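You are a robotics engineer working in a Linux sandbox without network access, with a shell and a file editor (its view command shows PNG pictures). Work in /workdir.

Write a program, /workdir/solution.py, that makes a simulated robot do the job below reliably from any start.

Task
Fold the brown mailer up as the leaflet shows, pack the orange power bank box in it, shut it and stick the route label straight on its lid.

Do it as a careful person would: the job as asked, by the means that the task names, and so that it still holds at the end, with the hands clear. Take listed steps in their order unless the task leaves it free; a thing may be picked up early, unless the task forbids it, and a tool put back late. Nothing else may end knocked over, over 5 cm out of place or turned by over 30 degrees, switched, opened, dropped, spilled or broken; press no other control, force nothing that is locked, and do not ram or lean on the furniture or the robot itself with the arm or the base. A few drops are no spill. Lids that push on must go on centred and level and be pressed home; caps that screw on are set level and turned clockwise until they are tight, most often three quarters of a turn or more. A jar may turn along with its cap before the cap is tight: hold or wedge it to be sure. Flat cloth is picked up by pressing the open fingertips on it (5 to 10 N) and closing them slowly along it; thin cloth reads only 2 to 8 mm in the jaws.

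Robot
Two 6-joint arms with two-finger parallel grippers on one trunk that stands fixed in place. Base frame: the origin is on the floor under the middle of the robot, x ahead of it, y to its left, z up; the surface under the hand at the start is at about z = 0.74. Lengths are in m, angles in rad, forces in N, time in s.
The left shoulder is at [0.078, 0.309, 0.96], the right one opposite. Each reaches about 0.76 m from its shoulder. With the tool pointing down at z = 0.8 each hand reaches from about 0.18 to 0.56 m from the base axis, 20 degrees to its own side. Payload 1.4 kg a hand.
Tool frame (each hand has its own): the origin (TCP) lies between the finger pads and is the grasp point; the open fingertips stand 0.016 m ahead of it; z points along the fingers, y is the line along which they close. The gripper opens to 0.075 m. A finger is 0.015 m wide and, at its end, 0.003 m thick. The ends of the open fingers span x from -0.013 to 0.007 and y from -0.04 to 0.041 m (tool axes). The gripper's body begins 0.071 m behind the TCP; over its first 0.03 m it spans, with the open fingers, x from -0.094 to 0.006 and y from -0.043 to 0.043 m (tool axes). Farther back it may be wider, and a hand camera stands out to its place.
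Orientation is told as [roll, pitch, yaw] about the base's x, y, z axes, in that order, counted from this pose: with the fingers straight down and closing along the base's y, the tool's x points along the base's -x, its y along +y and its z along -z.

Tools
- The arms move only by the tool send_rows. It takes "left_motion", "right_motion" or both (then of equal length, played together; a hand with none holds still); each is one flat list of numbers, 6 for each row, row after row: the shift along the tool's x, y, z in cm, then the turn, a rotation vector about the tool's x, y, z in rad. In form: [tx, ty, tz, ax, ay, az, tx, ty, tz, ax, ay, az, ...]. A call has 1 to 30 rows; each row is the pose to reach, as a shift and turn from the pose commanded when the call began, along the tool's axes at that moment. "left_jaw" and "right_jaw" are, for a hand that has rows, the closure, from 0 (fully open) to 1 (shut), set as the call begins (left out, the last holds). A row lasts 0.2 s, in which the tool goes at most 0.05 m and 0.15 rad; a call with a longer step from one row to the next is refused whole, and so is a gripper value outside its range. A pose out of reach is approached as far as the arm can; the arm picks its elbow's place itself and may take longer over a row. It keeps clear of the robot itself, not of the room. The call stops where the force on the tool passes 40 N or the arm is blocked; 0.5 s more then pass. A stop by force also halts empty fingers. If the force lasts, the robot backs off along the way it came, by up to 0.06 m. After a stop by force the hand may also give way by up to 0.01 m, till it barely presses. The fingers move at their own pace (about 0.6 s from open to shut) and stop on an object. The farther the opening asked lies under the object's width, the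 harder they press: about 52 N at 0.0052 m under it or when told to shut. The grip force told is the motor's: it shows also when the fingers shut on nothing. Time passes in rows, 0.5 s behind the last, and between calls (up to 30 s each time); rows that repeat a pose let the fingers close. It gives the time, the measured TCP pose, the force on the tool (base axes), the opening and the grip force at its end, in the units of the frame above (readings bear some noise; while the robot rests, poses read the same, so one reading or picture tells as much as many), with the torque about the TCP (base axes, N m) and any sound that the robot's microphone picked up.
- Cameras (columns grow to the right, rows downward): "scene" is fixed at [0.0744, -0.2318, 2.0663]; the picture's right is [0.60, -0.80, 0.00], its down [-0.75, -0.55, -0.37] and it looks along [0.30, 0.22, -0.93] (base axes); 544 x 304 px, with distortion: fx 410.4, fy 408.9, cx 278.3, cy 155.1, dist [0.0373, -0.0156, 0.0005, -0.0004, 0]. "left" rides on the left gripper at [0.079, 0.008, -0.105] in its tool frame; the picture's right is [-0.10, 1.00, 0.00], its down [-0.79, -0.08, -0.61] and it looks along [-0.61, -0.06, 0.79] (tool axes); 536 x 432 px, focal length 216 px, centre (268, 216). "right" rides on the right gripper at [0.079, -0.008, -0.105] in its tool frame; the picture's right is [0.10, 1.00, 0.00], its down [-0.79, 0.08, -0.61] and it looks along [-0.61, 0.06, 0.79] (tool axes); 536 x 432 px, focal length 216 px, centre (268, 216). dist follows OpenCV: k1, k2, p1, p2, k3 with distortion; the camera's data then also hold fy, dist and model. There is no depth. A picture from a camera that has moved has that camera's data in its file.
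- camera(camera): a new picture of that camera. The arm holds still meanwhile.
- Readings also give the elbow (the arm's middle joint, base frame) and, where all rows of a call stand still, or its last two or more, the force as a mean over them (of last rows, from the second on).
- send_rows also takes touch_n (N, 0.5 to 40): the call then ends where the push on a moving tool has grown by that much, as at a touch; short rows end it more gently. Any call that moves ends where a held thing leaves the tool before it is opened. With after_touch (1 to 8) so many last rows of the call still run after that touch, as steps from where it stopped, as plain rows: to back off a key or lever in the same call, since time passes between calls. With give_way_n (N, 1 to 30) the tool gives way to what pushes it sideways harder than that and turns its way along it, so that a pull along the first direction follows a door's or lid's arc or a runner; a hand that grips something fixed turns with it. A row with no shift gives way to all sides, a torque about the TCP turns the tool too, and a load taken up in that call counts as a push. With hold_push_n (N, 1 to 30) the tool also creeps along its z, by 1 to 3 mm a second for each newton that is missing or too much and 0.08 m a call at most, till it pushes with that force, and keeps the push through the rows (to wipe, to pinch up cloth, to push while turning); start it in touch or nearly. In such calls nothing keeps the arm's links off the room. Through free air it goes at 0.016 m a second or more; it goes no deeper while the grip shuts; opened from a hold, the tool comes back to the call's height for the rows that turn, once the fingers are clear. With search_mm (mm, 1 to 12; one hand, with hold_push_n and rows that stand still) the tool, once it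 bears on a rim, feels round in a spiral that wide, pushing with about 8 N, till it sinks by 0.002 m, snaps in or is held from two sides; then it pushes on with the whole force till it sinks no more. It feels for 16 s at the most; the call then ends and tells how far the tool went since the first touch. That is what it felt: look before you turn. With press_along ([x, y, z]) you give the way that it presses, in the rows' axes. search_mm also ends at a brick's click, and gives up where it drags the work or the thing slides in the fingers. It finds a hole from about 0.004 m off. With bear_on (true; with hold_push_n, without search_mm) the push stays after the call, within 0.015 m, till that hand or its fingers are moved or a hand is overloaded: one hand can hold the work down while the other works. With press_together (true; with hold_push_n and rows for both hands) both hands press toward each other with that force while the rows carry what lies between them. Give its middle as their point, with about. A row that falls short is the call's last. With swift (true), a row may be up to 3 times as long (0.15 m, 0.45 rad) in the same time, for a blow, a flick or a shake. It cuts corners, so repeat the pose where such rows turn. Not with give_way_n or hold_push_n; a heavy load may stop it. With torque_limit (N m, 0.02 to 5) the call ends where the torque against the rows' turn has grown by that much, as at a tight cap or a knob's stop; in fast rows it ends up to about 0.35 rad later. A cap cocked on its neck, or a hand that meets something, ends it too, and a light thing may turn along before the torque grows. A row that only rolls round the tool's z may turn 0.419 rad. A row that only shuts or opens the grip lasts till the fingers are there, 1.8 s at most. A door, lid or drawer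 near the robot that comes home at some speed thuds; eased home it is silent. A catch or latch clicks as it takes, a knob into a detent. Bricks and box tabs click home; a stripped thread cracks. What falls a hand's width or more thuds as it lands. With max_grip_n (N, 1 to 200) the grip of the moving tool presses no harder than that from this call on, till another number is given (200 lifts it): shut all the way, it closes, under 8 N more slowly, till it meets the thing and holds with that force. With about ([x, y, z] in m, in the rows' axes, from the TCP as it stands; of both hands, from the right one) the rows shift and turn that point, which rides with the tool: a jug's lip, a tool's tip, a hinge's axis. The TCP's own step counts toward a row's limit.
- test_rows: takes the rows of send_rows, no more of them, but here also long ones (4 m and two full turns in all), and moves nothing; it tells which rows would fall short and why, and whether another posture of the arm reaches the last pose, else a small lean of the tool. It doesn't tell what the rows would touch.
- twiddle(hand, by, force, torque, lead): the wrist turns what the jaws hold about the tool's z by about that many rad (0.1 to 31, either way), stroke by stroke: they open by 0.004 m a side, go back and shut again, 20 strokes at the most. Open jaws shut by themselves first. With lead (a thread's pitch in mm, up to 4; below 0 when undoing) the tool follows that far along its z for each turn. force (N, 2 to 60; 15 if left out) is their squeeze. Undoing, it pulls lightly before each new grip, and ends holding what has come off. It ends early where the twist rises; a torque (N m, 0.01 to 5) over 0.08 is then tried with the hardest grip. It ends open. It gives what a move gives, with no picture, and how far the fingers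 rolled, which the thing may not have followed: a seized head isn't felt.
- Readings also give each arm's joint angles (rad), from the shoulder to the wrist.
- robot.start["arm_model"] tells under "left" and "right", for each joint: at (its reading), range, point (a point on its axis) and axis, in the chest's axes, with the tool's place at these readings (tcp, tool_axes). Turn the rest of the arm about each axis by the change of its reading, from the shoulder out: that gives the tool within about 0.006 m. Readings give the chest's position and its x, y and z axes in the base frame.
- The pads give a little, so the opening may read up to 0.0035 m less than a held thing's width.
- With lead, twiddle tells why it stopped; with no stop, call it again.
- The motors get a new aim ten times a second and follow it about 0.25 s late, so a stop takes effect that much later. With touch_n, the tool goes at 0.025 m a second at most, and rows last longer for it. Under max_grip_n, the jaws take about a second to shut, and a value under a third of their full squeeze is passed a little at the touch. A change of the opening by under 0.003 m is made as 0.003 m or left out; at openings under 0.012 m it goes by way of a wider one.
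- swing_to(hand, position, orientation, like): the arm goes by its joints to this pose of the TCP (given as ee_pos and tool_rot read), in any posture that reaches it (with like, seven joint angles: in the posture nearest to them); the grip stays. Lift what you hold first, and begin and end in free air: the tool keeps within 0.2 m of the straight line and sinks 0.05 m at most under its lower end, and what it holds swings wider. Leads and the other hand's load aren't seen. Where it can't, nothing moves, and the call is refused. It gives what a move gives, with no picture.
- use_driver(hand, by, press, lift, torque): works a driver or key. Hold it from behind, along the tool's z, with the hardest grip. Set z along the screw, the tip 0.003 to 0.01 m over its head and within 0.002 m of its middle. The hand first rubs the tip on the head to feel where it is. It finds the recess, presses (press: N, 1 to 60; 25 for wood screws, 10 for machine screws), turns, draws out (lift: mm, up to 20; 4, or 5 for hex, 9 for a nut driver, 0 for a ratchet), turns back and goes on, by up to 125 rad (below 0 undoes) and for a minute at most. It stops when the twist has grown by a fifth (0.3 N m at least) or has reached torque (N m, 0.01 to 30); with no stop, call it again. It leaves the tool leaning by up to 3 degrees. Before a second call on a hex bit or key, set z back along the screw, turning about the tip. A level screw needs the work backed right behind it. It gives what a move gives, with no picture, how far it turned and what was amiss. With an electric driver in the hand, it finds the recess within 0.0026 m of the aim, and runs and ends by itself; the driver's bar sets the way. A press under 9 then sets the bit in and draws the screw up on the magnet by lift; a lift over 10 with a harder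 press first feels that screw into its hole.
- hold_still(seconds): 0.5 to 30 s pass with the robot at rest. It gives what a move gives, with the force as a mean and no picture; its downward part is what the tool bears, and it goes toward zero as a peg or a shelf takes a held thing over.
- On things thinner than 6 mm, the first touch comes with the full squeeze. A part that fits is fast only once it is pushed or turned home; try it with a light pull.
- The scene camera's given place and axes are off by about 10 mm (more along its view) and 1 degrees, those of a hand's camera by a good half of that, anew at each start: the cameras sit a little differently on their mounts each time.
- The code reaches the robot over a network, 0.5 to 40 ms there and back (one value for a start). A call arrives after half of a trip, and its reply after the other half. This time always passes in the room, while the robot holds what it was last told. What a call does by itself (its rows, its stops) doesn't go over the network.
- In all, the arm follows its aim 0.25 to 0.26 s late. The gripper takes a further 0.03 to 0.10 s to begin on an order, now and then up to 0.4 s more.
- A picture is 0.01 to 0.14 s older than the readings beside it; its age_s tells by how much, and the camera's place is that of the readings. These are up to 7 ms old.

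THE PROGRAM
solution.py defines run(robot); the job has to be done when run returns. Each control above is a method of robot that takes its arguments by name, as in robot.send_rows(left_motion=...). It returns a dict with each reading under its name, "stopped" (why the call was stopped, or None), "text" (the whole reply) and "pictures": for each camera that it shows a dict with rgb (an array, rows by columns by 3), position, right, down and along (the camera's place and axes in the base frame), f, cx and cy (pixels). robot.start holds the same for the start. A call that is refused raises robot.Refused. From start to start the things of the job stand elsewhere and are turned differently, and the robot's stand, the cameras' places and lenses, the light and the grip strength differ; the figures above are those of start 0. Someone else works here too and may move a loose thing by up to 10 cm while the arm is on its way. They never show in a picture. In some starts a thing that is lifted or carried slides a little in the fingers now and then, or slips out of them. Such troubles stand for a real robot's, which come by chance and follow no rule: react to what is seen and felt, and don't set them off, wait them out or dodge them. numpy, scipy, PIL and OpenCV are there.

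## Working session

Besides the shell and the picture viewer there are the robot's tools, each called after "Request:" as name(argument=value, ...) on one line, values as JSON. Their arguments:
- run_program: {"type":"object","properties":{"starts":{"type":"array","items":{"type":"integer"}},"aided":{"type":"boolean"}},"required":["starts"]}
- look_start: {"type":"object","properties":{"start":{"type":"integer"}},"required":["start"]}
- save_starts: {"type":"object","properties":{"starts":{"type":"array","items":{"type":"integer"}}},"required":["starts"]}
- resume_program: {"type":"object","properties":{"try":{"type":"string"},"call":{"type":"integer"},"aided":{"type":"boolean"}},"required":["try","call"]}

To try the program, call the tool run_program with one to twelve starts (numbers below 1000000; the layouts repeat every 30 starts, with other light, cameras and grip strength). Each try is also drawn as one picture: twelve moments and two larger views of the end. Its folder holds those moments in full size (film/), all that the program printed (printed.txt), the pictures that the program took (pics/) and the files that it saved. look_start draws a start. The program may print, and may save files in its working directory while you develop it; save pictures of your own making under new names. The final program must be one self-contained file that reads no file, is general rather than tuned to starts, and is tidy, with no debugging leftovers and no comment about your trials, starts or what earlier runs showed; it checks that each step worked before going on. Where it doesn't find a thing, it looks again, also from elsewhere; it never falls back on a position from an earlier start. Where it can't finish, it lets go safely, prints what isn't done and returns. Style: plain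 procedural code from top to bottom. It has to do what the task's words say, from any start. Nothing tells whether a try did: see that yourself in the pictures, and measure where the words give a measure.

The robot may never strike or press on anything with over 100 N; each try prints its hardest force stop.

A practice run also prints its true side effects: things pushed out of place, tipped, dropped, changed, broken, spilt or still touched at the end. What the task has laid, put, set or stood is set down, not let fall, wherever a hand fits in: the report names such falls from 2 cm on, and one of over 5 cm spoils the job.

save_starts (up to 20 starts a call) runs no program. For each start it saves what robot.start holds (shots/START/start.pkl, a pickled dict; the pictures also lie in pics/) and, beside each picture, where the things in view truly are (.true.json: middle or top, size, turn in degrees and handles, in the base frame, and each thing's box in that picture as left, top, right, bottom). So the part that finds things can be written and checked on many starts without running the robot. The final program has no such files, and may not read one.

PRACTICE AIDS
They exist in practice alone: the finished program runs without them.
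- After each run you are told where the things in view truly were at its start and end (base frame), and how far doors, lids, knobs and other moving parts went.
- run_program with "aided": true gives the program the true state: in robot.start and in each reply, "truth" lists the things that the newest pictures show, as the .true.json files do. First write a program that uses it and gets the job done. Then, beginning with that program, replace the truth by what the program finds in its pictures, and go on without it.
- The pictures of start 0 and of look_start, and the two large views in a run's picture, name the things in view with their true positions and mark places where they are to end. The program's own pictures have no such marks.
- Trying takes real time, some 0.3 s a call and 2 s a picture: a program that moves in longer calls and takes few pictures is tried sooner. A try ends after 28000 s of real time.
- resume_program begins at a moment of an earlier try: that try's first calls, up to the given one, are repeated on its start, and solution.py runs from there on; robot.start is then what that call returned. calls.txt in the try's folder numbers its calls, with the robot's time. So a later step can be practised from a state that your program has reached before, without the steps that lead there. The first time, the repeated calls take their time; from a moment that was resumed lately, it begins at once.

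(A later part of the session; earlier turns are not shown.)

```bash
cd /workdir; cat ops.py
```

```text
"""dev: candidate operations"""
from harness import *
LEN={'front':59.7,'tuck':54.1}
def crease_frame(name,box=None,folds=None):
    out=OUTWARD[name]
    return panel_poses(folds or S.folds,S.box if box is None else box)[PANELS[name][0]]@pose(CREASE[name],np.array([out,np.cross(Z,out),Z]).T)
def ray(a): return np.array([cos(a),0,sin(a)])
def across(a,side,lean=0): return pointing(-ray(a)*cos(lean)+Y*sin(lean),side*Y)
def Q(h,w): return posture(h,pose_of(w))
def shifted(w,d,push=None): return way(w.p+d,w.R,w.tip,w.push if push is None else push)
def strain(h):
    arm=S.arm[h]; e=arm.aim+arm.lead-arm.read; return (e*1e3).astype(int)
def tips(h,name='front'):
    g=S.arm[h].gap; T=inverse(crease_frame(name,true_box()))@tool_pose(h); return '%d %s %.1f gap %.1f F %.1f'%(S.robot.n,name,true_folds()[name],g,S.arm[h].squeeze),apply(T,[[0,g/2,16],[0,-g/2,16]]).ravel()
def ease(h,ways,gap=0,blocks=None,other=None,detail=False):
    """least room (mm) along waypoints"""
    q=posture(h,np.array([pose_of(w) for w in ways]))
    if np.isnan(q).any(): return -200
    aims=motor_aims(h,q,TIP,np.array([w.push for w in ways])); m=np.minimum.reduce([joint_margin(q),joint_margin(aims),(q[:,2]-.55)/3])
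    b=arm_balls(h,q,gap); a=arm_balls(h,aims,gap); body=(b[0][:,6:],b[1][6:])
    s=[150*m,gap_to_trunk(a)-8,gap_to_table(body)+8,gap_to_blocks(b,obstacles())-5]
    if blocks: s.append(gap_to_blocks(body,blocks)+8)
    if other: s.append(np.minimum(gap_to_balls(b,other),gap_to_balls(a,other))-8)
    if detail: return np.round(np.min(s,1))
    s=np.min(s,0); return s.min() if s.min()>25 else s.min()-2*np.log(np.exp((s.min()-s)/10).sum())
def choose(f,cost=lambda **k:0,**opts):
    best=max(((min(f(**k),25)-cost(**k),i,k) for i,k in enumerate(dict(zip(opts,v)) for v in itertools.product(*opts.values()))),key=lambda x:x[0])
    print('   chose',{k:v for k,v in best[2].items() if len(opts[k])>1},'%.0f'%f(**best[2])); return best[2]
def held(name,r,v,side,lean,a,P=0,box=None,folds=None):
    return placed(crease_frame(name,box,folds),[way(Y*v+r*ray(a),across(a,side,lean),push=(0,0,-P))])[0]
def between(A,B,t,turns=0):
    return on_table(*(A[:2,3]*(1-t)+B[:2,3]*t),yaw_of(A)+t*(wrap(yaw_of(B)-yaw_of(A))+360*turns))
def anchor(name,v,side,lean,t,gap,z,P,b,outer=0.,N=0):
    R=across(90+t,side,lean); tip=np.array([0,-side*(gap/2+1.25*(1+np.sign(t))),16]); shift=np.array([0,side*outer*gap,0])
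    return placed(crease_frame(name),[way(Y*v+[-b-1.25*(1+np.sign(t)),0,z]+R@shift,R,tip+shift,(-N,0,-P))])[0]
def land(h,name,v,side,lean,t,P):
    G=LEN[name]+15.3; b=11.8; W=lambda z,P=0,o=0:anchor(name,v,side,lean,t,G,z,P,b,o)
    travel(h,Q(h,W(35)),G); move({h:[W(6)]},40); settle(h,.7); move({h:[W(-3),W(1.5,P,.2*(t<0))]},30)
def pinch(h,name,v,side,lean):
    L=LEN[name]; t0=max(-2.3,min(S.folds[name]-8,0)); land(h,name,v,side,lean,t0,17); c=L+6.3
    W=lambda t,gap,z=1.5,P=17,o=0:anchor(name,v,side,lean,t,gap,z,P,7.8,o)
    move({h:[W(t0,c,o=.2*(t0<0))]*2},jaws={h:L+2.3}); print(*tips(h,name)[:1],end='; ')
    move({h:[W(t0+t,c-t/15) for t in (4,10,18,25,32)]},40); wait(5); print(*tips(h,name)[:1],end='; ')
    move({h:[W(t0+32,c,P=4),W(t0+32,75,50,0)]},jaws={h:75}); wait(1); show('off'); sync()
def gather(h,name,v,side,lean):
    L=LEN[name]; land(h,name,v,side,lean,0,12)
    for g,b in ((L+1,9),(L-5,7),(L-12,5),(L-22,4),(18,4)):
        move({h:[anchor(name,v,side,lean,0,g+1,1.5,12,b,N=3)]}); set_jaws(h,g); print('%.0f/%.0fN'%(true_folds()[name],S.arm[h].squeeze),end=' ')
    move({h:[held(name,3,v,side,lean,90)]},40); set_jaws(h,0,25); wait(.5); print(*tips(h,name)); S.folds[name]=90; show('gripped',h)
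def drop(h,name,v,side,lean):
    F=crease_frame(name); w=held(name,5,v,side,lean,90); move({h:[w]},40); set_jaws(h,75,200); move({h:[shifted(w,F[:3,0]*14),shifted(w,F[:3,0]*14+Z*65)]},80); S.folds[name]=50
def seize_ways(name,v,side,lean,e,depth=24):
    F=crease_frame(name); r=LEN[name]-depth; R=across(e,side,lean); p=Y*v+r*ray(S.folds[name])
    return placed(F,[way(p+(depth+15)*ray(e),R),way(p,R)])
def seize(h,name,v,side,lean,e,depth=24):
    a,b=seize_ways(name,v,side,lean,e,depth); travel(h,Q(h,a),45); settle(h); move({h:[b]},60); set_jaws(h,0,25); wait(.5); show('seized gap %.1f'%S.arm[h].gap,h)
def flap_ways(name,v,side,lean): return [anchor(name,v,side,lean,t,70,1.5,17,10) for t in (0,32)]
def overfold(h,name,v,side,lean,top,seconds):
    r=LEN[name]-24; A=np.linspace(90,top,5); move({h:[held(name,r,v,side,lean,a,2) for a in A]},60); show('over',h); wait(seconds); show('held')
    S.folds[name]=.735*top-17; move({h:[held(name,r,v,side,lean,a,1) for a in np.linspace(top,S.folds[name],5)]},60); show('back',h)
def let_go(h,gap=30,back=45):
    T=forward(h,S.arm[h].q); set_jaws(h,gap,200); move({h:[way(apply(T,[0,0,16-back]),T[:3,:3])]},80)
def bank_way(T,side,lean,up=0): return placed(T,[way([0,0,-7+up],pointing(-Z*cos(lean)+X*sin(lean),side*X))])[0]
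def move_bank(h,goal):
    T=S.bank[0]; S.bank=None
    k=choose(lambda side,lean,flip:ease(h,[bank_way(B,side,lean,u) for B in (T,goal@pose([0,0,0],turn(Z,flip))) for u in (0,60)],70),lambda lean,**k:.1*abs(lean),side=[1,-1],lean=[-25,-12,0,12,25],flip=[0,180])
    goal=goal@pose([0,0,0],turn(Z,k.pop('flip'))); W=lambda B,u:bank_way(B,up=u,**k)
    travel(h,Q(h,W(T,55)),75); settle(h); move({h:[W(T,0)]},60); set_jaws(h,0,15); wait(.5); print('bank gap',S.arm[h].gap,S.arm[h].squeeze)
    move({h:[W(T,60)]},80); travel(h,Q(h,W(goal,60))); move({h:[W(goal,6)]},60); move({h:[W(goal,-3)]},25); let_go(h,75,55); S.bank=(goal,np.array([55,25,15.]))
def balls_of(h,w,gap): return arm_balls(h,Q(h,w),gap)
def search(room,tries=300,**options):
    """An option is a list of values or a tuple (low, best, high)."""
    random=np.random.default_rng(0); spans={n:o for n,o in options.items() if isinstance(o,tuple)}; pool=[]
    for i in range(tries):
        k={n:o[random.integers(len(o))] if n not in spans else o[1] if i<8 and i<2*len(options)-2*len(spans)+1 else random.uniform(o[0],o[2]) for n,o in options.items()}
        if i>tries/3:
            a,b,c=(pool[j][1] for j in (random.integers(3),random.integers(8),random.integers(12)))
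            k={**a,**{n:float(np.clip(a[n]+.7*(b[n]-c[n])+random.normal(0,(o[2]-o[0])/30),o[0],o[2])) for n,o in spans.items()}}
        pool.append((min(room(**k),25)-sum(5*abs(k[n]-o[1])/(o[2]-o[0]) for n,o in spans.items()),k)); pool.sort(key=lambda p:-p[0])
        if pool[0][0]>24: break
    k=pool[0][1]; print('   chose',{n:round(v) if n in spans else v for n,v in k.items() if len(options[n])>1},'%.0f'%room(**k)); return k
def insist(h,most=12):
    arm=S.arm[h]; T=tool_pose(h); lacking=arm.q-posture(h,T); d=np.linalg.norm(apply(forward(h,arm.q),TIP)-apply(T,TIP)); print('   insist %.1f'%d)
    if d>1.5: send({h:[arm.aim+lacking*min(1,most/d)]})
def straddle_way(v,side,lean,z=1.5,P=12,t=3): return anchor('front',v,side,lean,t,75,z,P,25)
def prop_ways(v,side,lean,e=56):
    return placed(crease_frame('front'),[way(Y*v+[x,0,z],across(a,side,lean),push=(0,0,-P)) for x,z,a,P in ((-18,85,68,0),(-28,40,64,0),(-31,5,e,0),(-31,-2,e,0),(-31,3,e,12))])
def press_back(kh,kp,h='left',o='right',top=154):
    P=plough_ways(kh['v']*-1,**kp,top=142); H=prop_ways(**kh); travel(h,Q(h,P[1]),0)
    travel(o,Q(o,H[0]),0); move({o:H[1:]},50); show('hold',o)
    move({h:P[2:5]},70)
    x=drive(h,P[5:],25); show('over',h)
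    drive(h,[press_way(kh['v']*-1,kp['side'],kp['lean1'],a) for a in (150,top)],28,extra=x); show('deep',h); print(strain(h)); wait(10); show('held')
    move({h:[P[9],P[8],P[7],shifted(P[6],0,np.zeros(3)),shifted(P[5],0,np.zeros(3))]},60)
    move({h:[shifted(P[5],-P[5].R[:,2]*40+40*Z,np.zeros(3))]}); show('off'); move({o:[H[2],shifted(H[2],-H[2].R[:,2]*50),H[0]]}); show('out')
def press_way(v,side,lean,a):
    return placed(crease_frame('back'),[way(Y*v+47*ray(a)+4.5*ray(a-90),across(10+(a-60)*.42,side,lean),push=ray(a+90)*(a-50)/17)])[0]
def carry_ways(v,side,lean,goal,turns=0):
    a=S.folds['front']; return [held('front',36,v,side,lean,a,box=pose(4*Z)@between(S.box,goal,t,turns)) for t in np.linspace(0,1,7)]+[held('front',36,v,side,lean,a,1,box=goal)]
def turn_box(goal,hands=HANDS):
    k=search(lambda h,**k:min(ease(h,seize_ways('front',**k,e=S.folds['front']),30,panel_blocks(S.folds,S.box)[2:5])-8,ease(h,carry_ways(**k,goal=goal),0),ease(h,carry_ways(**k,goal=goal)[-1:],0,panel_blocks(S.folds,goal)[2:5])-8),h=list(hands),v=[-28,28],side=[1,-1],lean=(-35,0,35)); h=k.pop('h'); park(OTHER[h])
    seize(h,'front',**k,e=S.folds['front']); move({h:carry_ways(**k,goal=goal)},80); S.box=goal; show('carried',h); let_go(h); show('off'); sync()
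SIGN={'+':1,'-':-1}
def holder(m,lean=30,v=50): s=SIGN[m]; return dict(v=-s*v,side=-s,lean=s*lean)
def hold(o,m):
    k=holder(m); seize(o,'front',**k,e=S.folds['front']); move({o:[held('front',36,**k,a=90,P=4)]},40); S.folds['front']=90
def ear_ways(wall,m,top=153,e0=52,e1=58,lean=0,roll=0,roll0=0):
    s=SIGN[m]; name=wall+' ear'+m; T=panel_poses(S.folds,S.box)[wall]@pose(CREASE[name]); up=OUTWARD[wall]; out=s*X; a0=S.folds[name]
    def R(t): e=e0+(e1-e0)*t; return S.box[:3,:3]@pointing(-out*cos(e)-Z*sin(e)+up*np.tan(np.radians(lean*t)),Z)@turn(Z,roll0+(roll-roll0)*t)
    d=lambda a:T[:3,:3]@(out*cos(a)+Z*sin(a)); o=apply(T,-12*up)
    w=[way(o+r*d(a0)+b*d(a0-90)+z*Z,R(0)) for r,b,z in ((75,16,40),(37,12,0))]
    return w+[way(o+33*d(a)+6*d(a-90),R(np.clip((a-30)/100,0,1)),push=d(a+90)*a/70) for a in np.r_[(a0+40)/2,np.linspace(40,top,6)]]
def blocks_of(*names): return [b for n,b in zip(NAMES,panel_blocks(S.folds,S.box)) if n.rstrip('+-') in names]
def fold_ear(h,wall,m):
    o=OTHER[h]; k=search(lambda **k:ease(h,ear_ways(wall,m,**k),0,blocks_of('lid','wing','tuck','back'),arm_balls(o,S.arm[o].q,3))+5,600,e0=(42,52,65),e1=(40,55,70),lean=(-10,0,40),roll=(-110,0,110),roll0=(-110,0,110))
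    P=ear_ways(wall,m,**k); travel(h,Q(h,P[0]),0); move({h:P[1:5]},70); drive(h,P[5:]+P[-1:],10); show('over',h); wait(8)
    e=shifted(P[5],0,np.zeros(3)); move({h:[P[7],P[6],e,shifted(e,S.box[:3,0]*SIGN[m]*45+20*Z)]},70); show('off'); sync()
def roll_ways(m,lean=35):
    s=SIGN[m]; F=crease_frame('outer'+m); side=-s; l=s*lean; W=lambda p,e,share,gap=0,push=(0,0,0):way(p,across(e,side,l*share),[0,side*(gap/2+1.3)*(gap>0),16],push)
    def under(a,b):
        p=59*ray(a)+6.8*ray(a+b/2)+33*ray(a+b); return p+4*ray(a+b-90)
    L=lambda a,r:r*ray(a)+3*ray(a-90)
    return [placed(F,w) for w in ([W([150,0,35],40,0),W([140,0,4],40,0)],[W([102,0,2],40,0)],
        [W(under(a,b),36,t,0,ray(a+b+90)*a/60) for a,b,t in ((15,5,0),(30,15,.1),(45,25,.3),(58,38,.5))],
        [W(L(a,r),e,t,40,p) for a,r,e,t,p in ((62,52,35,.6,(-1,0,0)),(80,48,48,.8,(-1,0,0)),(88,47,65,1,(-1,0,-1)),(89,42,90,1,(0,0,-3)))],
        [W(L(90,30),90,1,28,(-1,0,-3))],[W(L(90,20),90,1,16,(0,0,-2))],[W(L(90,18),90,1,9,(0,0,-1))])]
def nudge_ways(m,e,lean,roll):
    s=SIGN[m]; F=crease_frame('back'); R=S.box[:3,:3]@pointing(-s*X*cos(e)-Z*sin(e)-Y*np.tan(np.radians(lean)),-Y)@turn(Z,roll); a=S.folds['back']
    return [way(apply(F,-s*v*Y+44*ray(a)+b*ray(a-90)),R,push=S.box[:3,1]*-P) for v,a,b,P in ((125,a,22,0),(68,a,18,0),(68,92,5,3))]
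def nudge(h,m):
    o=OTHER[h]; after={**S.folds,'back':92}
    k=search(lambda **k:min(ease(h,nudge_ways(m,**k)[:2],0,panel_blocks(S.folds,S.box)),ease(h,nudge_ways(m,**k)[2:],0,panel_blocks(after,S.box))),600,e=(8,20,50),lean=(-5,10,35),roll=(-110,0,110))
    P=nudge_ways(m,**k); travel(h,Q(h,P[0]),0); move({h:P[1:]},50); show('nudged',h); wait(2); move({h:P[1::-1]},50); show('off'); sync()
def roll_up(h,o,m):
    P=roll_ways(m); k=holder(m); travel(h,Q(h,P[0][0]),0); move({h:P[0][1:]},60); settle(h)
    move({o:[held('front',36,**k,a=76,box=pose(32*Z)@S.box)]},50); show('lifted')
    move({h:P[1]},60); move({o:[held('front',36,**k,a=90,box=pose(4*Z)@S.box),held('front',36,**k,a=90,P=4)]},50); show('down',h); look(h); sync(); P=roll_ways(m)
    move({h:P[2]},60); show('up',h)
    move({h:P[3][:1]},60,{h:40},max_grip_n=200); show('open',h); move({h:P[3][1:3]},50); show('r1',h); move({h:P[3][3:]},50); show('r2',h)
def fork_way(m,r,gap,e=90,push=(0,0,0),lean=35):
    s=SIGN[m]; return placed(crease_frame('outer'+m),[way([2,0,57],across(e,-s,s*lean),[0,-s*gap/2,16-(57-r)/cos(lean)],push)])[0] if 0 else placed(crease_frame('outer'+m),[way(np.array([2,0,57])-(57-r)*ray(e),across(e,-s,s*lean),[0,-s*gap/2,16],push)])[0]
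def G(h): return ' %.1f %.0fN'%(S.arm[h].gap,S.arm[h].squeeze)
def roll_in(h,o,m):
    move({h:[fork_way(m,32,28,94,(0,0,-3))]},30,{h:28}); show('r3',h); move({h:[fork_way(m,22,18,100,(0,0,-2))]},30,{h:20}); show('r4'+G(h),h)
    set_jaws(h,0,8); wait(1); show('r5'+G(h),h); snap()
def rock(h,m):
    for r,g,e,P in ((24,14,92,0),(25,11,84,0),(22,10,90,3),(18,10,96,8),(14,10,92,12)): move({h:[fork_way(m,r,g,e,(0,0,-P))]},30); show('e%d'%e+G(h),h)
    set_jaws(h,0,20); wait(1); show('sq'+G(h),h); look(h); move({h:[fork_way(m,20,10)]},30)
    let_go(h,26,60); show('off'); sync()
def plough_ways(v,side,lean0,lean1,top=134):
    F=crease_frame('back',folds={**S.folds,'back':0}); V=Y*v
    w=[way(V+[x,0,z],across(e,side,l)) for x,z,e,l in ((235,70,32,lean0),(195,55,22,lean0),(130,42,15,(lean0+lean1)/2),(31,38,10,lean1))]
    w+=[way(V+47*ray(a)+4.5*ray(a-90),across(10+(a-60)*.42,side,lean1),push=ray(a+90)*(a-50)/17) for a in np.linspace(70,top,6)]
    return placed(F,w)
def back_off(h):
    T=forward(h,S.arm[h].q); move({h:[way(apply(T,TIP)-25*T[:3,2]+45*Z,T[:3,:3])]},80,{h:min(75,S.arm[h].gap+25)},max_grip_n=200)
def retry(h,f,*a,**k):
    for i in range(3):
        try: return f(h,*a,**k)
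        except Failed as e: print('RETRY',S.robot.n,f.__name__,str(e)[:80]); back_off(h); wait(1); sync()
    raise Failed('gave up')

def top_ways(m,e,lean,side):
    s=SIGN[m]; R=pointing(-s*X*cos(e)-Z*sin(e)+Y*np.tan(np.radians(lean)),side*s*X)
    return placed(S.box,[way([s*84.5,-8,z],R,push=(0,0,-P)) for z,P in ((90,0),(61,0),(62,12))])
def press_top(h,m):
    o=OTHER[h]; k=search(lambda **k:ease(h,top_ways(m,**k),30,panel_blocks(S.folds,S.box),arm_balls(o,S.arm[o].q,3)),e=(70,90,100),lean=(-5,0,15),side=[1,-1])
    P=top_ways(m,**k); travel(h,Q(h,P[0]),30); settle(h); move({h:P[1:]},40); wait(1); show('top',h); move({h:P[1::-1]}); show('off')
def wall_way(m,box,r=24,lean=35,P=0,gap=9):
    s=SIGN[m]; return placed(box,[way([s*84.8,0,r],pointing(Y*sin(lean)-Z*cos(lean),-Y),push=(0,0,-P))])[0]
def grip_wall(h,m):
    travel(h,Q(h,wall_way(m,S.box,80)),36); settle(h); move({h:[wall_way(m,S.box)]},60); set_jaws(h,0,25); wait(.5); show('wall'+G(h),h)
def carry_wall(h,m,goal):
    move({h:[wall_way(m,pose(5*Z)@between(S.box,goal,t)) for t in np.linspace(0,1,4)]+[wall_way(m,goal,P=4)]},80); S.box=goal; show('carried',h)
def tilted(m,a):
    c=np.array([SIGN[m]*90,0,0]); R=turn(Y,SIGN[m]*a); return S.box@pose(c-R@c,R)
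def roll_up2(h,o,m):
    P=roll_ways(m); n={'+':'-','-':'+'}[m]; travel(h,Q(h,P[0][0]),0); move({h:P[0][1:]},60); settle(h)
    move({o:[wall_way(n,tilted(n,9),P=1)]},50); show('lifted')
    move({h:P[1]},60); move({o:[wall_way(n,S.box,P=4)]},50); show('down',h); look(h); sync(); P=roll_ways(m)
    move({h:P[2]},60); show('up',h)
    move({h:P[3][:1]},60,{h:40},max_grip_n=200); show('open',h); move({h:P[3][1:3]},50); show('r1',h); move({h:P[3][3:]},50); show('r2',h)
def roll_in2(h,m):
    move({h:[fork_way(m,28,28,90,(0,0,-3))]},30,{h:28}); show('r3',h); x=drive(h,[fork_way(m,16,24,90,(0,0,-2))]*2,10); show('r4'+G(h),h)
    move({h:[fork_way(m,16,10)]*3},30,{h:0},x,max_grip_n=22); wait(1); show('sq'+G(h),h)
    move({h:[fork_way(m,14,10,90,(0,0,-12))]},30); show('down'+G(h),h); move({h:[fork_way(m,16,10)]},30); let_go(h,26,65); show('off'); sync()
def aim_camera(h,point,distance,direction):
    def W(roll,a,b):
        C=pointing(from_rotvec([a,b,0])@unit(direction),X)@turn(Z,roll); T=pose(point-C[:,2]*distance,C)@inverse(S.arm[h].mount); return way(apply(T,TIP),T[:3,:3])
    k=search(lambda **k:ease(h,[W(**k)],75,panel_blocks(S.folds,S.box),arm_balls(OTHER[h],S.arm[OTHER[h]].q,30)),roll=(-180,90,180),a=(-.3,0,.3),b=(-.3,0,.3)); travel(h,Q(h,W(**k)),75); look(h)
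def aimed(h,p,bearing,e,roll,push=(0,0,0)):
    """Shut tip at p (mailer frame); the hand stands toward `bearing`, e above level; roll is the wrist's."""
    f=-S.box[:3,:3]@[cos(e)*cos(bearing),cos(e)*sin(bearing),sin(e)]; p=apply(S.box,p)
    n=np.cross(Z,p-f*(16+LINKS[5,2])-S.arm[h].foot[:3,3]); return way(p,pointing(f,np.cross(n,f))@turn(Z,roll),push=S.box[:3,:3]@push)
def twist_ways(name,v,side,lean,top,lid=None,r=26):
    a0,l0=S.folds[name],S.folds['lid']; lid=l0 if lid is None else lid
    W=[held(name,r,v,side,lean,a0+(top-a0)*t,folds={**S.folds,'lid':l0+(lid-l0)*min(1,2*t)}) for t in np.linspace(0,1,9)]
    return [shifted(W[0],-W[0].R[:,2]*55)]+W
def twist_plan(name,top,tries=400,hands=HANDS):
    s=SIGN.get(name[-1]); others=[b for n,b in zip(NAMES,panel_blocks(S.folds,S.box)) if n!=name]
    def room(h,**k):
        P=twist_ways(name,top=top,**k); return min(ease(h,P,5,others),ease(h,P[:2],36,others))
    if s: return search(room,tries,h=list(hands),v=[0],side=[s],lean=tuple(sorted((-s*25,-s*45,-s*68))))
    return search(room,tries,h=list(hands),v=(-25,0,25),side=[1,-1],lean=(-45,0,45))
def twist(name,top,seconds,rest):
    k=twist_plan(name,top); h=k.pop('h'); park(OTHER[h]); P=twist_ways(name,top=top,**k)
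    travel(h,Q(h,P[0]),36); settle(h); move({h:P[1:2]},60); set_jaws(h,0,25); wait(.5); show('seized'+G(h),h)
    move({h:P[2:]},80); show('over',h); wait(seconds); show('held'); S.folds[name]=top; move({h:twist_ways(name,top=rest,**k)[2:]},80); let_go(h,20,55); show('off'); sync()
    if getattr(S,'dry',0): S.folds[name]=rest
def on_lid(lam,r,x,off=4.5): return np.array([x,51.5-r*sin(lam)+off*cos(lam),60.5+r*cos(lam)+off*sin(lam)])
def on_tuck(lam,tau,r,x,off=4.5): return on_lid(lam,99.7,x,0)+on_lid(lam+tau,r,0,off)-[0,51.5,60.5]
def lid_ways(h,b0,e0,r0,b1,e1,r1,x=-35):
    l0=S.folds['lid']; W=[]
    for lam,r,off,F in ((l0,85,25,0),((l0+25)/2,85,4.5,.5),(25,72,4.5,1.3),(48,58,4.5,2),(56,58,4.5,2),(63,60,4.5,2.5),(76,70,4.5,3),(90,75,2,6)):
        t=np.clip((lam-l0)/(63-l0),0,1); W.append(aimed(h,on_lid(lam,r,x,off),b0+(b1-b0)*t,e0+(e1-e0)*t,r0+(r1-r0)*t,-F*np.array([0,cos(lam),sin(lam)])))
    return W
def tuck_ways(h,b,e,r,x=30):
    t0=S.folds['tuck']; W=[]
    for lam,tau,off,F in ((48,t0,30,0),(48,t0+8,4.5,.5),(48,92,4.5,2),(48,116,4.5,3),(56,116,4.5,3),(63,115,4.5,3),(63,100,25,0)):
        W.append(aimed(h,on_tuck(lam,tau,35,x,off)+Z*15*(off==25),b,e,r,-F*np.array([0,cos(lam+tau),sin(lam+tau)])))
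    return W
def close_plan(h='left',o='right',tries=600):
    B=lambda lam,tau:panel_blocks({**S.folds,'lid':lam,'tuck':tau},S.box); t0=S.folds['tuck']; l0=S.folds['lid']; BB=[B(l,t) for l,t in ((l0,t0),(25,t0),(56,116),(90,90))]
    def room(**k):
        P=lid_ways(h,**k); return min([ease(h,P)]+[ease(h,[P[i]],0,b) for i,b in zip((0,2,4,7),BB)])
    kl=search(room,tries,b0=(110,150,185),e0=(10,30,60),r0=(-110,0,110),b1=(110,160,210),e1=(35,55,75),r1=(-110,0,110)); L=lid_ways(h,**kl)
    kt=search(lambda **k:ease(o,tuck_ways(o,**k),0,BB[2],balls_of(h,L[4],0)),tries//2,b=(-130,-80,-40),e=(25,40,55),r=(-110,0,110)); return L,tuck_ways(o,**kt)
def close_lid(h='left',o='right'):
    L,T=close_plan(h,o); travel(h,Q(h,L[0]),0); move({h:L[1:3]},60); show('l25',h); move({h:L[3:4]},60); show('l48',h); S.folds['lid']=48; look('scene')
    travel(o,Q(o,T[0]),0); look(o); move({o:T[1:4]},50); show('t116',o); snap()
    for i in (4,5): move({h:[L[i]],o:[T[i]]},30); show('both',o)
    move({h:L[6:7],o:T[6:]},40); show('in',h); move({h:L[7:]},30); show('home',h); wait(8); show('held')
    move({h:[shifted(L[7],40*Z,np.zeros(3))]}); show('off'); wait(3); show('later'); sync()

def tuck_grip(v,side,lean,tau,lid,P=0,r=28):
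    w=held('tuck',r,v,side,lean,tau,folds={**S.folds,'lid':lid}); return shifted(w,0,-P*S.box[:3,:3]@[0,-sin(lid)*.6,cos(lid)])
def tuck_off(v,side,lean,tau,lid):
    w=tuck_grip(v,side,lean,tau,lid,r=58); return shifted(w,-w.R[:,2]*(8+abs(lean)/3))
def tuck_hold_ways(v,side,lean,slant,lid,top):
    t0,l0=S.folds['tuck'],S.folds['lid']; a=(t0+1.2*slant,l0-.2*slant)
    return [tuck_off(v,side,lean,*a),tuck_grip(v,side,lean,*a)]+[tuck_grip(v,side,lean,(t0+slant)*(1-t)+top*t,l0*(1-t)+lid*t,min(6.5,25*t,4.6/max(.3,sin(lid+(t0+slant)*(1-t)+top*t)))) for t in np.linspace(0,1,6)]
def pull_ways(v,side,lean,**k): return [tuck_grip(v,side,lean,*a) for a in ((85,-3,4.5),(68,12,3.5),(58,28,2),(62,8,1))]+[tuck_off(v,side,lean,62,8)]
def wing_ways(m,b0,e0,r0,b1,e1,r1,h,top=153,H=52):
    s=SIGN[m]; T=inverse(S.box)@panel_poses(S.folds,S.box)['lid']@pose([s*76.8,110.5+H,1.5]); a0=S.folds['wing'+m]; d=lambda a:T[:3,:3]@[s*cos(a),0,sin(a)]; o=T[:3,3]
    def W(p,t,F=np.zeros(3)): return aimed(h,p,90-s*(90+b0+(b1-b0)*t),e0+(e1-e0)*t,r0+(r1-r0)*t,F)
    return [W(o+r*d(a0)+b*d(a0-90),0) for r,b in ((85,22),(40,16))]+[W(o+37*d(a)+6*d(a-90),np.clip((a-30)/110,0,1),d(a+90)*a/70) for a in np.r_[(a0+40)/2,np.linspace(40,top,6)]]
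def fold_wing(h,m,keep=False):
    o=OTHER[h]; s=SIGN[m]; dry=getattr(S,'dry',0); park(h)
    def room(**k):
        P=tuck_hold_ways(**k); B=[b for n,b in zip(NAMES,panel_blocks({**S.folds,'lid':k['lid']},S.box)) if n[:3] in ('lid','win')]
        return min(ease(o,P+pull_ways(**k)*keep,10,blocks_of('front','outer')),ease(o,P[:2],60,blocks_of('wing','lid')),ease(o,P[-1:],3,B))
    k=search(room,500,v=(-35,0,35),side=[1,-1],lean=(-60,0,60),slant=(0,5,38),lid=(-22,-16,-10),top=(104,108,112) if keep else (60,90,105))
    P=tuck_hold_ways(**k); travel(o,Q(o,P[0]),60); settle(o); move({o:P[1:2]},60); show('at',o); move({o:P[2:3]},30,{o:25}); set_jaws(o,0,25); wait(.5); show('seized'+G(o),o)
    move({o:P[3:]},70); show('tuck',o); sync()
    if dry: S.folds.update(tuck=k['top'],lid=k['lid'])
    look('scene'); kk=search(lambda **k:ease(h,wing_ways(m,h=h,**k),0,blocks_of('lid','tuck','outer','top','front'),balls_of(o,P[-1],3)),500,b0=(-25,-5,8),e0=(10,30,60),r0=(-110,0,110),b1=(0,20,50),e1=(0,20,50),r1=(-110,0,110))
    W=wing_ways(m,h=h,**kk); travel(h,Q(h,W[0]),0); look(h); move({h:W[1:5]},70); show('half',h); drive(h,W[5:]+W[-1:],10); show('over',h); look(o); wait(6); show('held')
    e=shifted(W[5],0,np.zeros(3)); move({h:[W[7],W[6],e,shifted(e,S.box[:3,0]*s*45)]},70); show('off'); look(h)
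    if dry: S.folds.update({'wing'+m:90})
    if keep: snap(); P=pull_ways(**k); move({o:P[:-1]},60); show('pulled',o); set_jaws(o,24,200); move({o:P[-1:]}); sync(); dry and S.folds.update(tuck=62,lid=5); return
    g=lambda t,P:tuck_grip(k['v'],k['side'],k['lean'],t,k['lid'],P); rest=.735*k['top']-18; move({o:[g(rest+20,4),g(rest,0)]},70); set_jaws(o,24,200); move({o:[tuck_off(k['v'],k['side'],k['lean'],rest,k['lid'])]}); show('let go'); sync()
    if dry: S.folds.update({'tuck':rest})
def bank_grip(T,side,lean,x,up=0): return placed(T,[way([x,0,-3+up],pointing(-Z*cos(lean)+X*sin(lean),side*X))])[0]
def pack_bank(h):
    T=S.bank[0]; S.bank=None; goal=lambda flip:S.box@pose([0,0,18],turn(Z,flip)); B=blocks_of('lid','wing','tuck','outer','top','inner')
    k=search(lambda flip,**k:min(ease(h,[bank_grip(T,up=u,**k) for u in (0,60)],75),ease(h,[bank_grip(goal(flip),up=u,**k) for u in (0,40,80)],52,B)),side=[1,-1],flip=[0,180],lean=(-35,0,35),x=(-12,0,12))
    goal=goal(k.pop('flip')); W=lambda B,u:bank_grip(B,up=u,**k)
    travel(h,Q(h,W(T,55)),75); settle(h); move({h:[W(T,0)]},60); set_jaws(h,0,15); wait(.5); print('bank gap',S.arm[h].gap,S.arm[h].squeeze)
    move({h:[W(T,60)]},80); S.arm[h].load=np.c_[apply(inverse(pose_of(W(T,0)))@T,[[x,0,0] for x in (-35,0,35)]),[28]*3]
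    travel(h,Q(h,W(goal,80))); S.arm[h].load=np.zeros((0,4)); settle(h); look(h); move({h:[W(goal,6)]},60); move({h:[W(goal,-3)]},25); show('in',h); set_jaws(h,60,200); move({h:[W(goal,80)]},80); show('off')
    print(S.robot.truth['orange power bank box']); sync()
SHUT=((25,77,32,4.5,2,0),(45,88,30,4.5,2.5,0),(52,64,32,10,0,2),(52,64,43,7,0,2),(52,82,43,4.5,1.3,2),(52,100,43,4.5,2.2,2.3),(52,118,42,4.5,3,3),(59,118,39,4.5,3,3),(66,112,35,4.5,2.7,3))
def lid_ways(h,b0,e0,r0,x=-40):
    return [aimed(h,on_lid(lam,r,x,off),b0,e0,r0,-F*np.array([0,cos(lam),sin(lam)])) for lam,r,off,F in [(S.folds['lid'],42,18,0)]+[(l,40,2.5+6*(F==0),F) for l,*_,F in SHUT]+[(78,50,2.5,3),(90,64,1.5,7)]]
def tuck_ways(h,b,e,r,x=-15):
    l0,t0=S.folds['lid'],S.folds['tuck']
    return [aimed(h,on_tuck(lam,tau,rr,x,off)+Z*20*(off==30),b,e,r,-F*np.array([0,cos(lam+tau),sin(lam+tau)])) for lam,tau,rr,off,F,_ in [(l0,t0,34,22,0,0),(l0,t0,34,5,0,0),*SHUT,(66,105,35,30,0,0)]]
def close_lid(h='left',o='right'):
    B=lambda lam,tau:panel_blocks({**S.folds,'lid':lam,'tuck':tau},S.box); BB=[B(l,t) for l,t in ((S.folds['lid'],S.folds['tuck']),(25,77),(59,118),(90,90))]
    def room(**k):
        P=lid_ways(h,**k); return min([ease(h,P)]+[ease(h,[P[i]],0,b) for i,b in zip((0,1,8,11),BB)])
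    L=lid_ways(h,**search(room,400,b0=(110,170,200),e0=(25,50,70),r0=(-110,0,110)))
    def room(**k):
        P=tuck_ways(o,**k); return min([ease(o,P)]+[ease(o,[P[i]],0,b,balls_of(h,L[j],0)) for i,j,b in zip((1,2,9),(0,1,8),BB)])
    T=tuck_ways(o,**search(room,400,b=(-50,-35,-20),e=(38,50,65),r=(-110,0,110)))
    travel(h,Q(h,L[0]),0); look(h); travel(o,Q(o,T[0]),0); settle(o); look(o); show('ready',o); snap(); move({o:T[1:2]},50)
    for i in range(len(SHUT)): move({h:[L[i+1]],o:[T[i+2]]},40); show('both %s %s'%(SHUT[i][:2],np.round(apply(inverse(S.box)@tool_pose(h),TIP)-apply(inverse(S.box),L[i+1].p))),o)
    move({h:L[-2:-1],o:T[-1:]},40); show('in',h); move({h:L[-1:]},30); show('home',h); wait(8); show('held')
    move({h:[shifted(L[-1],40*Z,np.zeros(3))]}); show('off'); wait(3); show('later'); sync()
def label_way(L,gx,b,side,tilt,back=0,up=0,depth=14,push=(0,0,0)):
    R=turn(X,-tilt)@pointing([sin(b),cos(b),0],side*np.array([cos(b),-sin(b),0]))
    return placed(L,[way(np.array([gx,depth-37,up])-back*R[:,2],R,push=push)])[0]
def true_label(T=None):
    t=(T or S.robot.truth)['route label']; return pose(np.array(t['centre'])*1e3,turn(Z,t['yaw']))
```

```bash
cd /workdir; cat harness.py dry.py build.py; for r in 051 057 063 065 066 068 073 074; do echo "#### $r"; cat runs/${r}_start22/solution.py; done; echo; echo "#### 072"; cat runs/072_start22/solution.py;  echo "#### 070"; cat runs/070_start22/solution.py
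```

```text
"""dev only: truth helpers, snapshots for resume, dry run"""
import pickle,glob,copy,sys,time
import core
from core import *
np.set_printoptions(precision=1,suppress=True,linewidth=200)
TN={'front':'front wall','back':'back wall','lid':'lid','tuck':'tuck flap'}
for m,s in (('+','right '),('-','left ')):
    for a,b in (('front ear','front ear'),('back ear','back ear'),('outer','outer wall'),('top','wall top'),('inner','inner wall'),('wing','lid wing')): TN[a+m]=s+b
class Spy:
    def __init__(s,rb): s.rb=rb; s.start=rb.start; s.Refused=rb.Refused; s.n=0; s.truth={}; s.fresh=set(); s.pics=[]; s.snaps={}; s.take(rb.start); s.t=0
    def take(s,r):
        if 'left_finger_force' in r: s.last=r
        if r.get('truth'): s.fresh={t['name'] for t in r['truth']}
        for t in r.get('truth',[]): s.truth[t['name']]=t
        s.t=r.get('t',getattr(s,'t',0))
    def __getattr__(s,name):
        def f(**k):
            r=getattr(s.rb,name)(**k); s.n+=name!='test_rows'; s.take(r)
            if 'left_contact_force' in r and hasattr(S,'arm') and not getattr(S,'dry',0): open('log.txt','a').write('%d %s '%(s.n,name)+' | '.join('%s F%s push%s lag%s'%(h[0],np.round(r[h+'_contact_force']).astype(int),np.round(S.arm[h].push).astype(int),((S.arm[h].aim+S.arm[h].lead-np.array(r[h+'_joint angles'])[JOINTS])*1e3).astype(int)) for h in HANDS if h+'_motion' in k or name!='send_rows')+'\n')
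            for l in r.get('text','').split('\n'):
                if re.search('sound|heard|click|thud|microph|crack|snap',l): print('   ',s.n,l[:150])
            if not getattr(S,'dry',0) and name!='camera': open('texts.txt','a').write('#%d %s\n'%(s.n,r.get('text','')[:900]))
            if name=='camera':
                c=k['camera']; p=dict(r['pictures'][c]); s.pics.append(dict(n=s.n,camera=c,picture=p,T=S.scene if c=='scene' else tool_pose(c)@S.arm[c].mount,truth=copy.deepcopy(s.truth),fresh=set(s.fresh),box=S.box,folds=dict(S.folds),arm=copy.deepcopy(S.arm)))
            return r
        return f
def begin(robot,res=None):
    spy=Spy(robot)
    if not res: wake_up(spy); return spy
    d=pickle.load(open(glob.glob(f'/workdir/runs/{res[0]}*/snaps.pkl')[0],'rb'))[res[1]]
    S.carrying=False; vars(S).update(d['S']); S.robot=spy; spy.n=res[1]; spy.truth={**d['truth'],**spy.truth}
    old={h:S.arm[h].read for h in HANDS}; take_readings(robot.start); a,b=true_folds(d['truth']),true_folds()
    e=[max(np.abs(old[h]-S.arm[h].read).max() for h in HANDS)*1e3,np.abs(true_box()-true_box(d['truth']))[:3,3].max(),max(abs(a[k]-b[k]) for k in a)]
    if max(np.array(e)/[10,3,4])>1: print('REPLAY DIFFERS',np.array(e))
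    if e[0]>25 and not getattr(S,'dry',0): raise Failed('diverged')
    return spy
def snap(tag=''):
    r=S.robot; r.snaps[r.n]=copy.deepcopy(dict(S={k:v for k,v in vars(S).items() if k!='robot'},truth=r.truth)); print('== snap',r.n,tag,'t=%.0f'%r.t,flush=True); save()
def save(): pickle.dump(S.robot.snaps,open('snaps.pkl','wb')); pickle.dump(S.robot.pics,open('pics.pkl','wb'))
def true_box(T=None):
    t=(T or S.robot.truth)['brown mailer']; return on_table(*np.array(t['centre'][:2])*1e3,t['yaw'])
def true_folds(T=None): T=T or S.robot.truth; return {k:T.get('brown mailer '+TN[k],{}).get('now',0.) for k in NAMES[1:]}
def block(t,size): return pose(np.array(t['centre'])*1e3,turn(Z,t['yaw'])),np.array(size)/2
def true_room():
    T=S.robot.truth; S.leaflet=(pose([800,100,840]),np.array([160,450,110]))
    if 'orange power bank box' in T: S.bank=block(T['orange power bank box'],(110,50,30))
    if 'route label' in T:
        t=T['route label']; S.feeder=(on_table(*np.array(t['centre'][:2])*1e3,t['yaw'])@pose([0,32,38]),np.array([62,75,38]))
def sync():
    if not getattr(S,'dry',0): S.box=true_box()@getattr(S,'bias',np.eye(4)); S.folds=true_folds()
    if S.robot.truth['brown mailer']['tilt']>8 and not getattr(S,'dry',0): raise Failed('tilted')
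def show(tag,h=None,tip=TIP):
    r=S.robot; t=r.truth['brown mailer']; b=(inverse(S.box)@[*np.array(t['centre'])*1e3,1])[:3]-[0,0,1.5]
    f=' '.join(f"{''.join(w[0] for w in k.split()) if ' ' in k else k[:2].rstrip('+-')}{k[-1] if k[-1] in '+-' else ''}={v:.0f}"+('' if 'brown mailer '+TN[k] in r.fresh else '?') for k,v in true_folds().items() if abs(v)>1.5)
    print(r.n,tag,'' if h is None else np.round(apply(inverse(S.box)@tool_pose(h),tip)).astype(int),f,'| box',np.round(b).astype(int),'%.0f'%wrap(t['yaw']-yaw_of(S.box)),t['tilt'] or '',flush=True)
def guarded(f):
    def run(robot):
        try: f(robot)
        except Failed as e:
            import traceback; print('FAILED',[(x.name,x.lineno) for x in traceback.extract_tb(e.__traceback__)][1:4],e)
        finally: save()
    return run
import sys,os,pickle,json,runpy,glob,traceback
import harness
from harness import *
class Mock:
    class Refused(Exception): pass
    def __init__(s,n,res=None):
        st=pickle.load(open(f'/workdir/shots/{n}/start.pkl','rb')); st['truth']=json.load(open(f'/workdir/shots/{n}/pics/000_scene.true.json'))['things']
        s.start=st; s.r=dict(st); s.r['text']=''; s.t=0; s.seen={0}; s.gap={h:75 for h in HANDS}
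        s.T={h:pose(np.array(st[h+'_ee_pos'])*1e3,Rotation.from_euler('xyz',st[h+'_tool_rot']).as_matrix()@DOWN) for h in HANDS}
        if res:
            d=pickle.load(open(glob.glob(f'/workdir/runs/{res[0]}*/snaps.pkl')[0],'rb'))[int(res[1])]; s.r['truth']=list(d['truth'].values())
            S.arm=d['S']['arm']; s.T={h:d['S']['arm'][h].command for h in HANDS}; s.gap={h:d['S']['arm'][h].gap for h in HANDS}
            for h in HANDS: s.set(h,s.T[h])
            s.start=dict(s.r)
    def warn(s,t):
        l=str([f.lineno for f in traceback.extract_stack() if 'solution' in f.filename or f.filename.endswith('ops.py')])
        if l not in s.seen: s.seen.add(l); so.write('!! '+l+t+'\n')
    def set(s,h,T):
        s.T[h]=T; q=motor_angles(h,T); o=OTHER[h]
        if joint_margin(q)<-.006: s.warn(f'range {h} {np.round(q,2).tolist()}'); return
        b=arm_balls(h,q,s.gap[h]); g=gap_to_trunk(b); d=gap_to_balls(b,arm_balls(o,motor_angles(o,s.T[o]),s.gap[o]))
        if g<0 or d<0: s.warn(f'{h} trunk {g:.0f} hands {d:.0f}')
        if hasattr(S,'arm') and h in S.arm and hasattr(S.arm[h],'aim') and s.last: T=told_pose(h,S.arm[h].aim); q=S.arm[h].aim
        s.r[h+'_ee_pos']=list(T[:3,3]/1e3); s.r[h+'_tool_rot']=list(Rotation.from_matrix(T[:3,:3]@DOWN).as_euler('xyz')); s.r[h+'_joint angles']=list(np.insert(q,2,0)); s.r[h+'_finger_gap']=max(s.gap[h],2)/1e3
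    last=False
    def swing_to(s,hand,position,orientation,like=None): s.set(hand,pose(np.array(position)*1e3,Rotation.from_euler('xyz',orientation).as_matrix()@DOWN)); return s.out(2)
    def out(s,t): s.t+=t; s.r['t']=s.t; return dict(s.r)
    def send_rows(s,**k):
        T0=dict(s.T); R={h:np.reshape(k[h+'_motion'],(-1,6)) for h in HANDS if h+'_motion' in k}; n=len(next(iter(R.values())))
        for h in R: s.gap[h]=(1-k[h+'_jaw'])*75 if h+'_jaw' in k else s.gap[h]
        for i in range(n):
            s.last=i==n-1
            for h in R: s.set(h,T0[h]@pose(R[h][i,:3]*10,from_rotvec(R[h][i,3:])))
        return s.out(n*.2+.5)
    def hold_still(s,seconds): return s.out(seconds)
    def camera(s,camera): return dict(s.r)
so=sys.stdout
if __name__=='__main__':
    os.makedirs('tmp/dry',exist_ok=True); m=Mock(int(sys.argv[1]),sys.argv[2:]); os.chdir('tmp/dry'); S.dry=True
    class Q:
        def write(s,t):
            if 'FAILED' in t: s.on=1
            if getattr(s,'on',0): so.write(t)
        def flush(s): pass
    if not os.environ.get('V'): sys.stdout=Q()
    runpy.run_path('/workdir/solution.py')['run'](m)
    so.write(f'dry end t={m.t:.0f}\n')
import glob,sys
def source(): return ''.join(open(f).read() for f in sorted(glob.glob('/workdir/src/*.py')))
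if __name__=='__main__': open(sys.argv[1] if len(sys.argv)>1 else '/workdir/core.py','w').write(source())
#### 051
import sys; sys.path.insert(0,'/workdir')
from ops import *
@guarded
def run(robot):
    begin(robot,('045_start22',82)); h='left'; G=on_table(400,50,0); r=35.7
    move_bank(h,on_table(300,590,0)@pose(15*Z))
    k=dict(v=-28,side=-1,lean=0)
    gather(h,'front',**k)
    move({h:[held('front',3,**k,a=90,box=pose(4*Z)@between(S.box,G,t)) for t in np.linspace(0,1,5)]},80); S.box=G; show('carried',h)
    drop(h,'front',**k); show('dropped'); sync(); snap()
    k=choose(lambda e,**k:ease(h,seize_ways('front',e=e,**k)+[held('front',r,a=a,P=2,**k) for a in (90,142)],20),lambda lean,e,**k:.1*abs(lean)+.3*e,v=[-28,28],side=[1,-1],lean=[-30,-15,0,15,30],e=[60,68,75])
    seize(h,'front',**k); k.pop('e')
    overfold(h,'front',**k,top=142,seconds=8); let_go(h); show('off'); sync(); snap()
    k=dict(v=0,side=1,lean=0)
    for i in range(2):
        if S.folds['tuck']<18: pinch(h,'tuck',**k); snap()
    gather(h,'tuck',**k); wait(3); drop(h,'tuck',**k); show('dropped'); sync(); snap(); look('scene')
#### 057
import sys; sys.path.insert(0,'/workdir')
from ops import *
@guarded
def run(robot):
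    begin(robot,('054_start22',119)); h='left'; o='right'
    kh=dict(v=0,side=-1,lean=0); P=plough_ways(0,1,-6,-10)
    print(ease(h,P,0,detail=True),ease(o,[straddle_way(**kh)],75,panel_blocks(S.folds,S.box),balls_of(h,P[-1],0),True),ease(o,[held('front',36,**kh,a=27)],0,detail=True))
    kh['v']=-28; P=plough_ways(28,1,-6,-10)
    travel(h,Q(h,P[0]),0)
    seize(o,'front',**kh,e=84); move({o:[held('front',36,**kh,a=a,P=1) for a in (65,46,27)]},40); show('tilted',o)
    move({h:P[1:4]},80); show('under',h)
    move({o:[held('front',36,**kh,a=a,P=1) for a in (45,62)]},40); set_jaws(o,75,200); show('released')
    move({o:[straddle_way(**kh,z=22,P=0,t=-10),straddle_way(**kh,z=-3,P=0),straddle_way(**kh)]},30); show('hold',o); snap()
    for a,b in ((4,6),(6,8),(8,9),(9,10)): move({h:P[a:b]},60); show('p%d'%b,h)
    print(strain(h)); wait(9); show('held'); look('scene')
    move({h:[P[8],P[7],P[6],shifted(P[5],0,np.zeros(3))]},60); show('back',h)
    move({h:[shifted(P[5],-P[5].R[:,2]*50,np.zeros(3))]}); move({o:[straddle_way(**kh,P=0),straddle_way(**kh,z=85,P=0)]}); wait(2); show('off'); sync(); snap(); look('scene')
#### 063
import sys; sys.path.insert(0,'/workdir')
from ops import *
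@guarded
def run(robot):
    begin(robot,('057_start22',142)); h='left'; o='right'
    press_back(dict(v=-28,side=-1,lean=15),dict(side=1,lean0=-6,lean1=-10)); sync(); snap(); look('scene'); look(h); look(o)
    if getattr(S,'dry',0): S.folds['back']=92
    turn_box(on_table(400,60,-90)); snap(); look('scene')
    travel(h,Q(h,ear_ways('front','-')[0]),0); hold(o,'-'); sync(); look(h)
    for w in ('front','back'): fold_ear(h,w,'-')
    snap(); look(h); look(o); look('scene')
    roll_up(h,o,'-'); snap(); roll_in(h,'-'); snap(); look(h); look(o); look('scene')
#### 065
import sys; sys.path.insert(0,'/workdir')
from ops import *
@guarded
def run(robot):
    begin(robot,('063_start22',203)); h='left'; o='right'
    fold_ear(h,'back','-')
    if getattr(S,'dry',0): S.folds.update({'back':76,'back ear-':90})
    nudge(h,'-')
    if getattr(S,'dry',0): S.folds.update({'back':90})
    snap(); look(h); look(o); look('scene')
    roll_up(h,o,'-'); snap(); roll_in(h,o,'-'); rock(h,'-'); snap(); look(h); look(o); look('scene')
#### 066
import sys; sys.path.insert(0,'/workdir')
from ops import *
@guarded
def run(robot):
    begin(robot,('065_start22',247)); h='left'; o='right'; dry=getattr(S,'dry',0)
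    press_top(h,'-'); sync(); grip_wall(h,'-'); let_go(o,30,55); park(o)
    carry_wall(h,'-',on_table(405,95,-98)); sync(); look('scene'); look(h)
    for w in ('front','back'):
        fold_ear(o,w,'+')
        if dry: S.folds[w+' ear+']=90
    snap(); look(o); look(h); look('scene')
    roll_up2(o,h,'+'); roll_in2(o,'+')
    if dry: S.folds.update({n+'+':90 for n in ('outer','top','inner')})
    look(o); press_top(o,'+'); let_go(h,30,65); sync(); park(h); snap(); look('scene')
    L=np.array(S.robot.truth['route label']['centre'])*1e3
    for d in ([.5,0,-1],[1,0,-.55]): aim_camera(o,L-[30,0,0],190,d)
    park(o); snap()
#### 068
import sys; sys.path.insert(0,'/workdir')
from ops import *
@guarded
def run(robot):
    begin(robot,('066_start22',326)); dry=getattr(S,'dry',0); sync(); true_room()
    grip_wall('left','-'); carry_wall('left','-',on_table(435,100,-92)); let_go('left',30,65); sync()
    pack_bank('left'); snap()
    fold_wing('right','+'); snap(); away=fold_wing('left','-',True); snap()
    close_lid(away); park('left'); park('right'); look('scene'); snap()
    print(S.robot.truth.keys())
#### 073
import sys; sys.path.insert(0,'/workdir')
from ops import *
def lab(tag,h='right'):
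    t=S.robot.truth['route label']; print(S.robot.n,tag,t['centre'],t['yaw'],t['tilt'],t['foot_top_z'],t['size'],'fresh' if 'route label' in S.robot.fresh else 'stale','tip',np.round(apply(tool_pose(h),TIP)),G(h),flush=True)
@guarded
def run(robot):
    begin(robot,('072_start22',428)); dry=getattr(S,'dry',0); sync(); h='right'; o='left'; S.bank=None
    L=true_label(); S.feeder=(L@pose([0,46,-37.5]),np.array([60,59,37.5]))
    B=S.box@pose([21,0,66])
    k=search(lambda **k:min(ease(h,[label_way(L,0,tilt=30,back=a,up=u,**k) for a,u in ((25,-10),(0,0),(0,60))],24),ease(h,[label_way(B,0,tilt=30,back=a,up=u,**k) for a,u in ((30,0),(0,0),(0,60))],10)),b=(-20,0,20),side=[1,-1])
    W=lambda a,u,F=L,t=30,**kk:label_way(F,0,tilt=t,back=a,up=u,**k,**kk)
    aim_camera(o,L[:3,3],330,[.1,-1,-.6])
    travel(h,Q(h,W(30,-12)),24); settle(h); look(h); move({h:[W(0,0)]},40); settle(h); lab('at'); set_jaws(h,0,15); wait(.5); lab('shut'); look(h); look(o); snap()
    for u in (8,16,28,45,70): move({h:[W(0,u)]},30); lab('up%d'%u)
    look(h); look(o); snap(); park(o)
    travel(h,Q(h,W(0,55,B))); settle(h); aim_camera(o,B[:3,3]+20*Z,200,[0,-1,-.7]); lab('over'); look(h); snap()
#### 074
import sys; sys.path.insert(0,'/workdir')
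from ops import *
def lab(tag,h='right'):
    t=S.robot.truth['route label']; B=true_box(); print(S.robot.n,tag,apply(inverse(B),np.array(t['centre'])*1e3),t['yaw']-yaw_of(B),t['tilt'],t['foot_top_z'],'' if 'route label' in S.robot.fresh else 'stale','tip',np.round(apply(inverse(B)@tool_pose(h),TIP)),G(h),'box',B[:2,3],round(yaw_of(B)),flush=True)
@guarded
def run(robot):
    begin(robot,('073_start22',451)); dry=getattr(S,'dry',0); sync(); h='right'; o='left'; S.bank=None
    B=S.box@pose([21,0,61]); k=dict(b=12,side=1)
    W=lambda a,u=0,back=0:label_way(B,0,tilt=30,back=back,up=60*sin(a)+u,depth=74-60*cos(a),**k)
    def dab(x,y,z,P,b,e,r): return aimed(o,[21+x,y,61+z],b,e,r,(0,0,-P))
    kk=search(lambda **k:ease(o,[dab(x,y,z,P,**k) for x,y,z,P in ((0,20,50,0),(0,20,0,6),(0,-5,0,6))],0,panel_blocks(S.folds,S.box),balls_of(h,W(8),10)),b=(100,160,200),e=(45,70,85),r=(-110,0,110))
    D=lambda *a:dab(*a,**kk)
    park(o); travel(h,Q(h,W(33,18))); settle(h); travel(o,Q(o,D(0,20,70,0)),0); look(o); lab('over')
    for a in (33,28,21,14,8): move({h:[W(a)]},30); lab('a%d'%a)
    look(o); look(h); move({o:[D(0,20,8,0),D(0,20,0,0),D(0,20,0,6)]},40); lab('pressed',o); move({o:[D(0,20,8,0),D(0,5,8,0),D(0,5,0,0),D(0,5,0,8)]},40); lab('pressed',o); snap()
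    move({h:[W(8,4)]},jaws={h:12},max_grip_n=200); wait(.5); lab('open'); look(h)
    for b in (6,12,20,35): move({h:[W(8,4,b)]},30); lab('back%d'%b)
    look(h); look(o); move({h:[W(8,40,45)]}); move({o:[D(0,5,8,0)]}); park(h); lab("free"); snap()
    for y in (-28,-10,10,28):
        move({o:[D(0,y,8,0),D(0,y,0,0),D(0,y,0,6),D(0,y,8,0)]},60); lab('dab',o)
    move({o:[D(0,0,70,0)]}); look(o); look(h); park(h); park(o); look('scene'); lab('end'); snap()

#### 072
import sys; sys.path.insert(0,'/workdir')
from ops import *
@guarded
def run(robot):
    begin(robot,('071_start22',402)); dry=getattr(S,'dry',0); sync()
    close_lid(); park('left'); park('right'); look('scene'); snap()
    print([v for k,v in S.robot.truth.items() if 'moves' not in v])
#### 070
import sys; sys.path.insert(0,'/workdir')
from ops import *
@guarded
def run(robot):
    begin(robot,('069_start22',375)); dry=getattr(S,'dry',0); sync()
    away=fold_wing('left','-',True); snap()
    close_lid(away); park('left'); park('right'); look('scene'); snap()
    print(S.robot.truth.keys())
```

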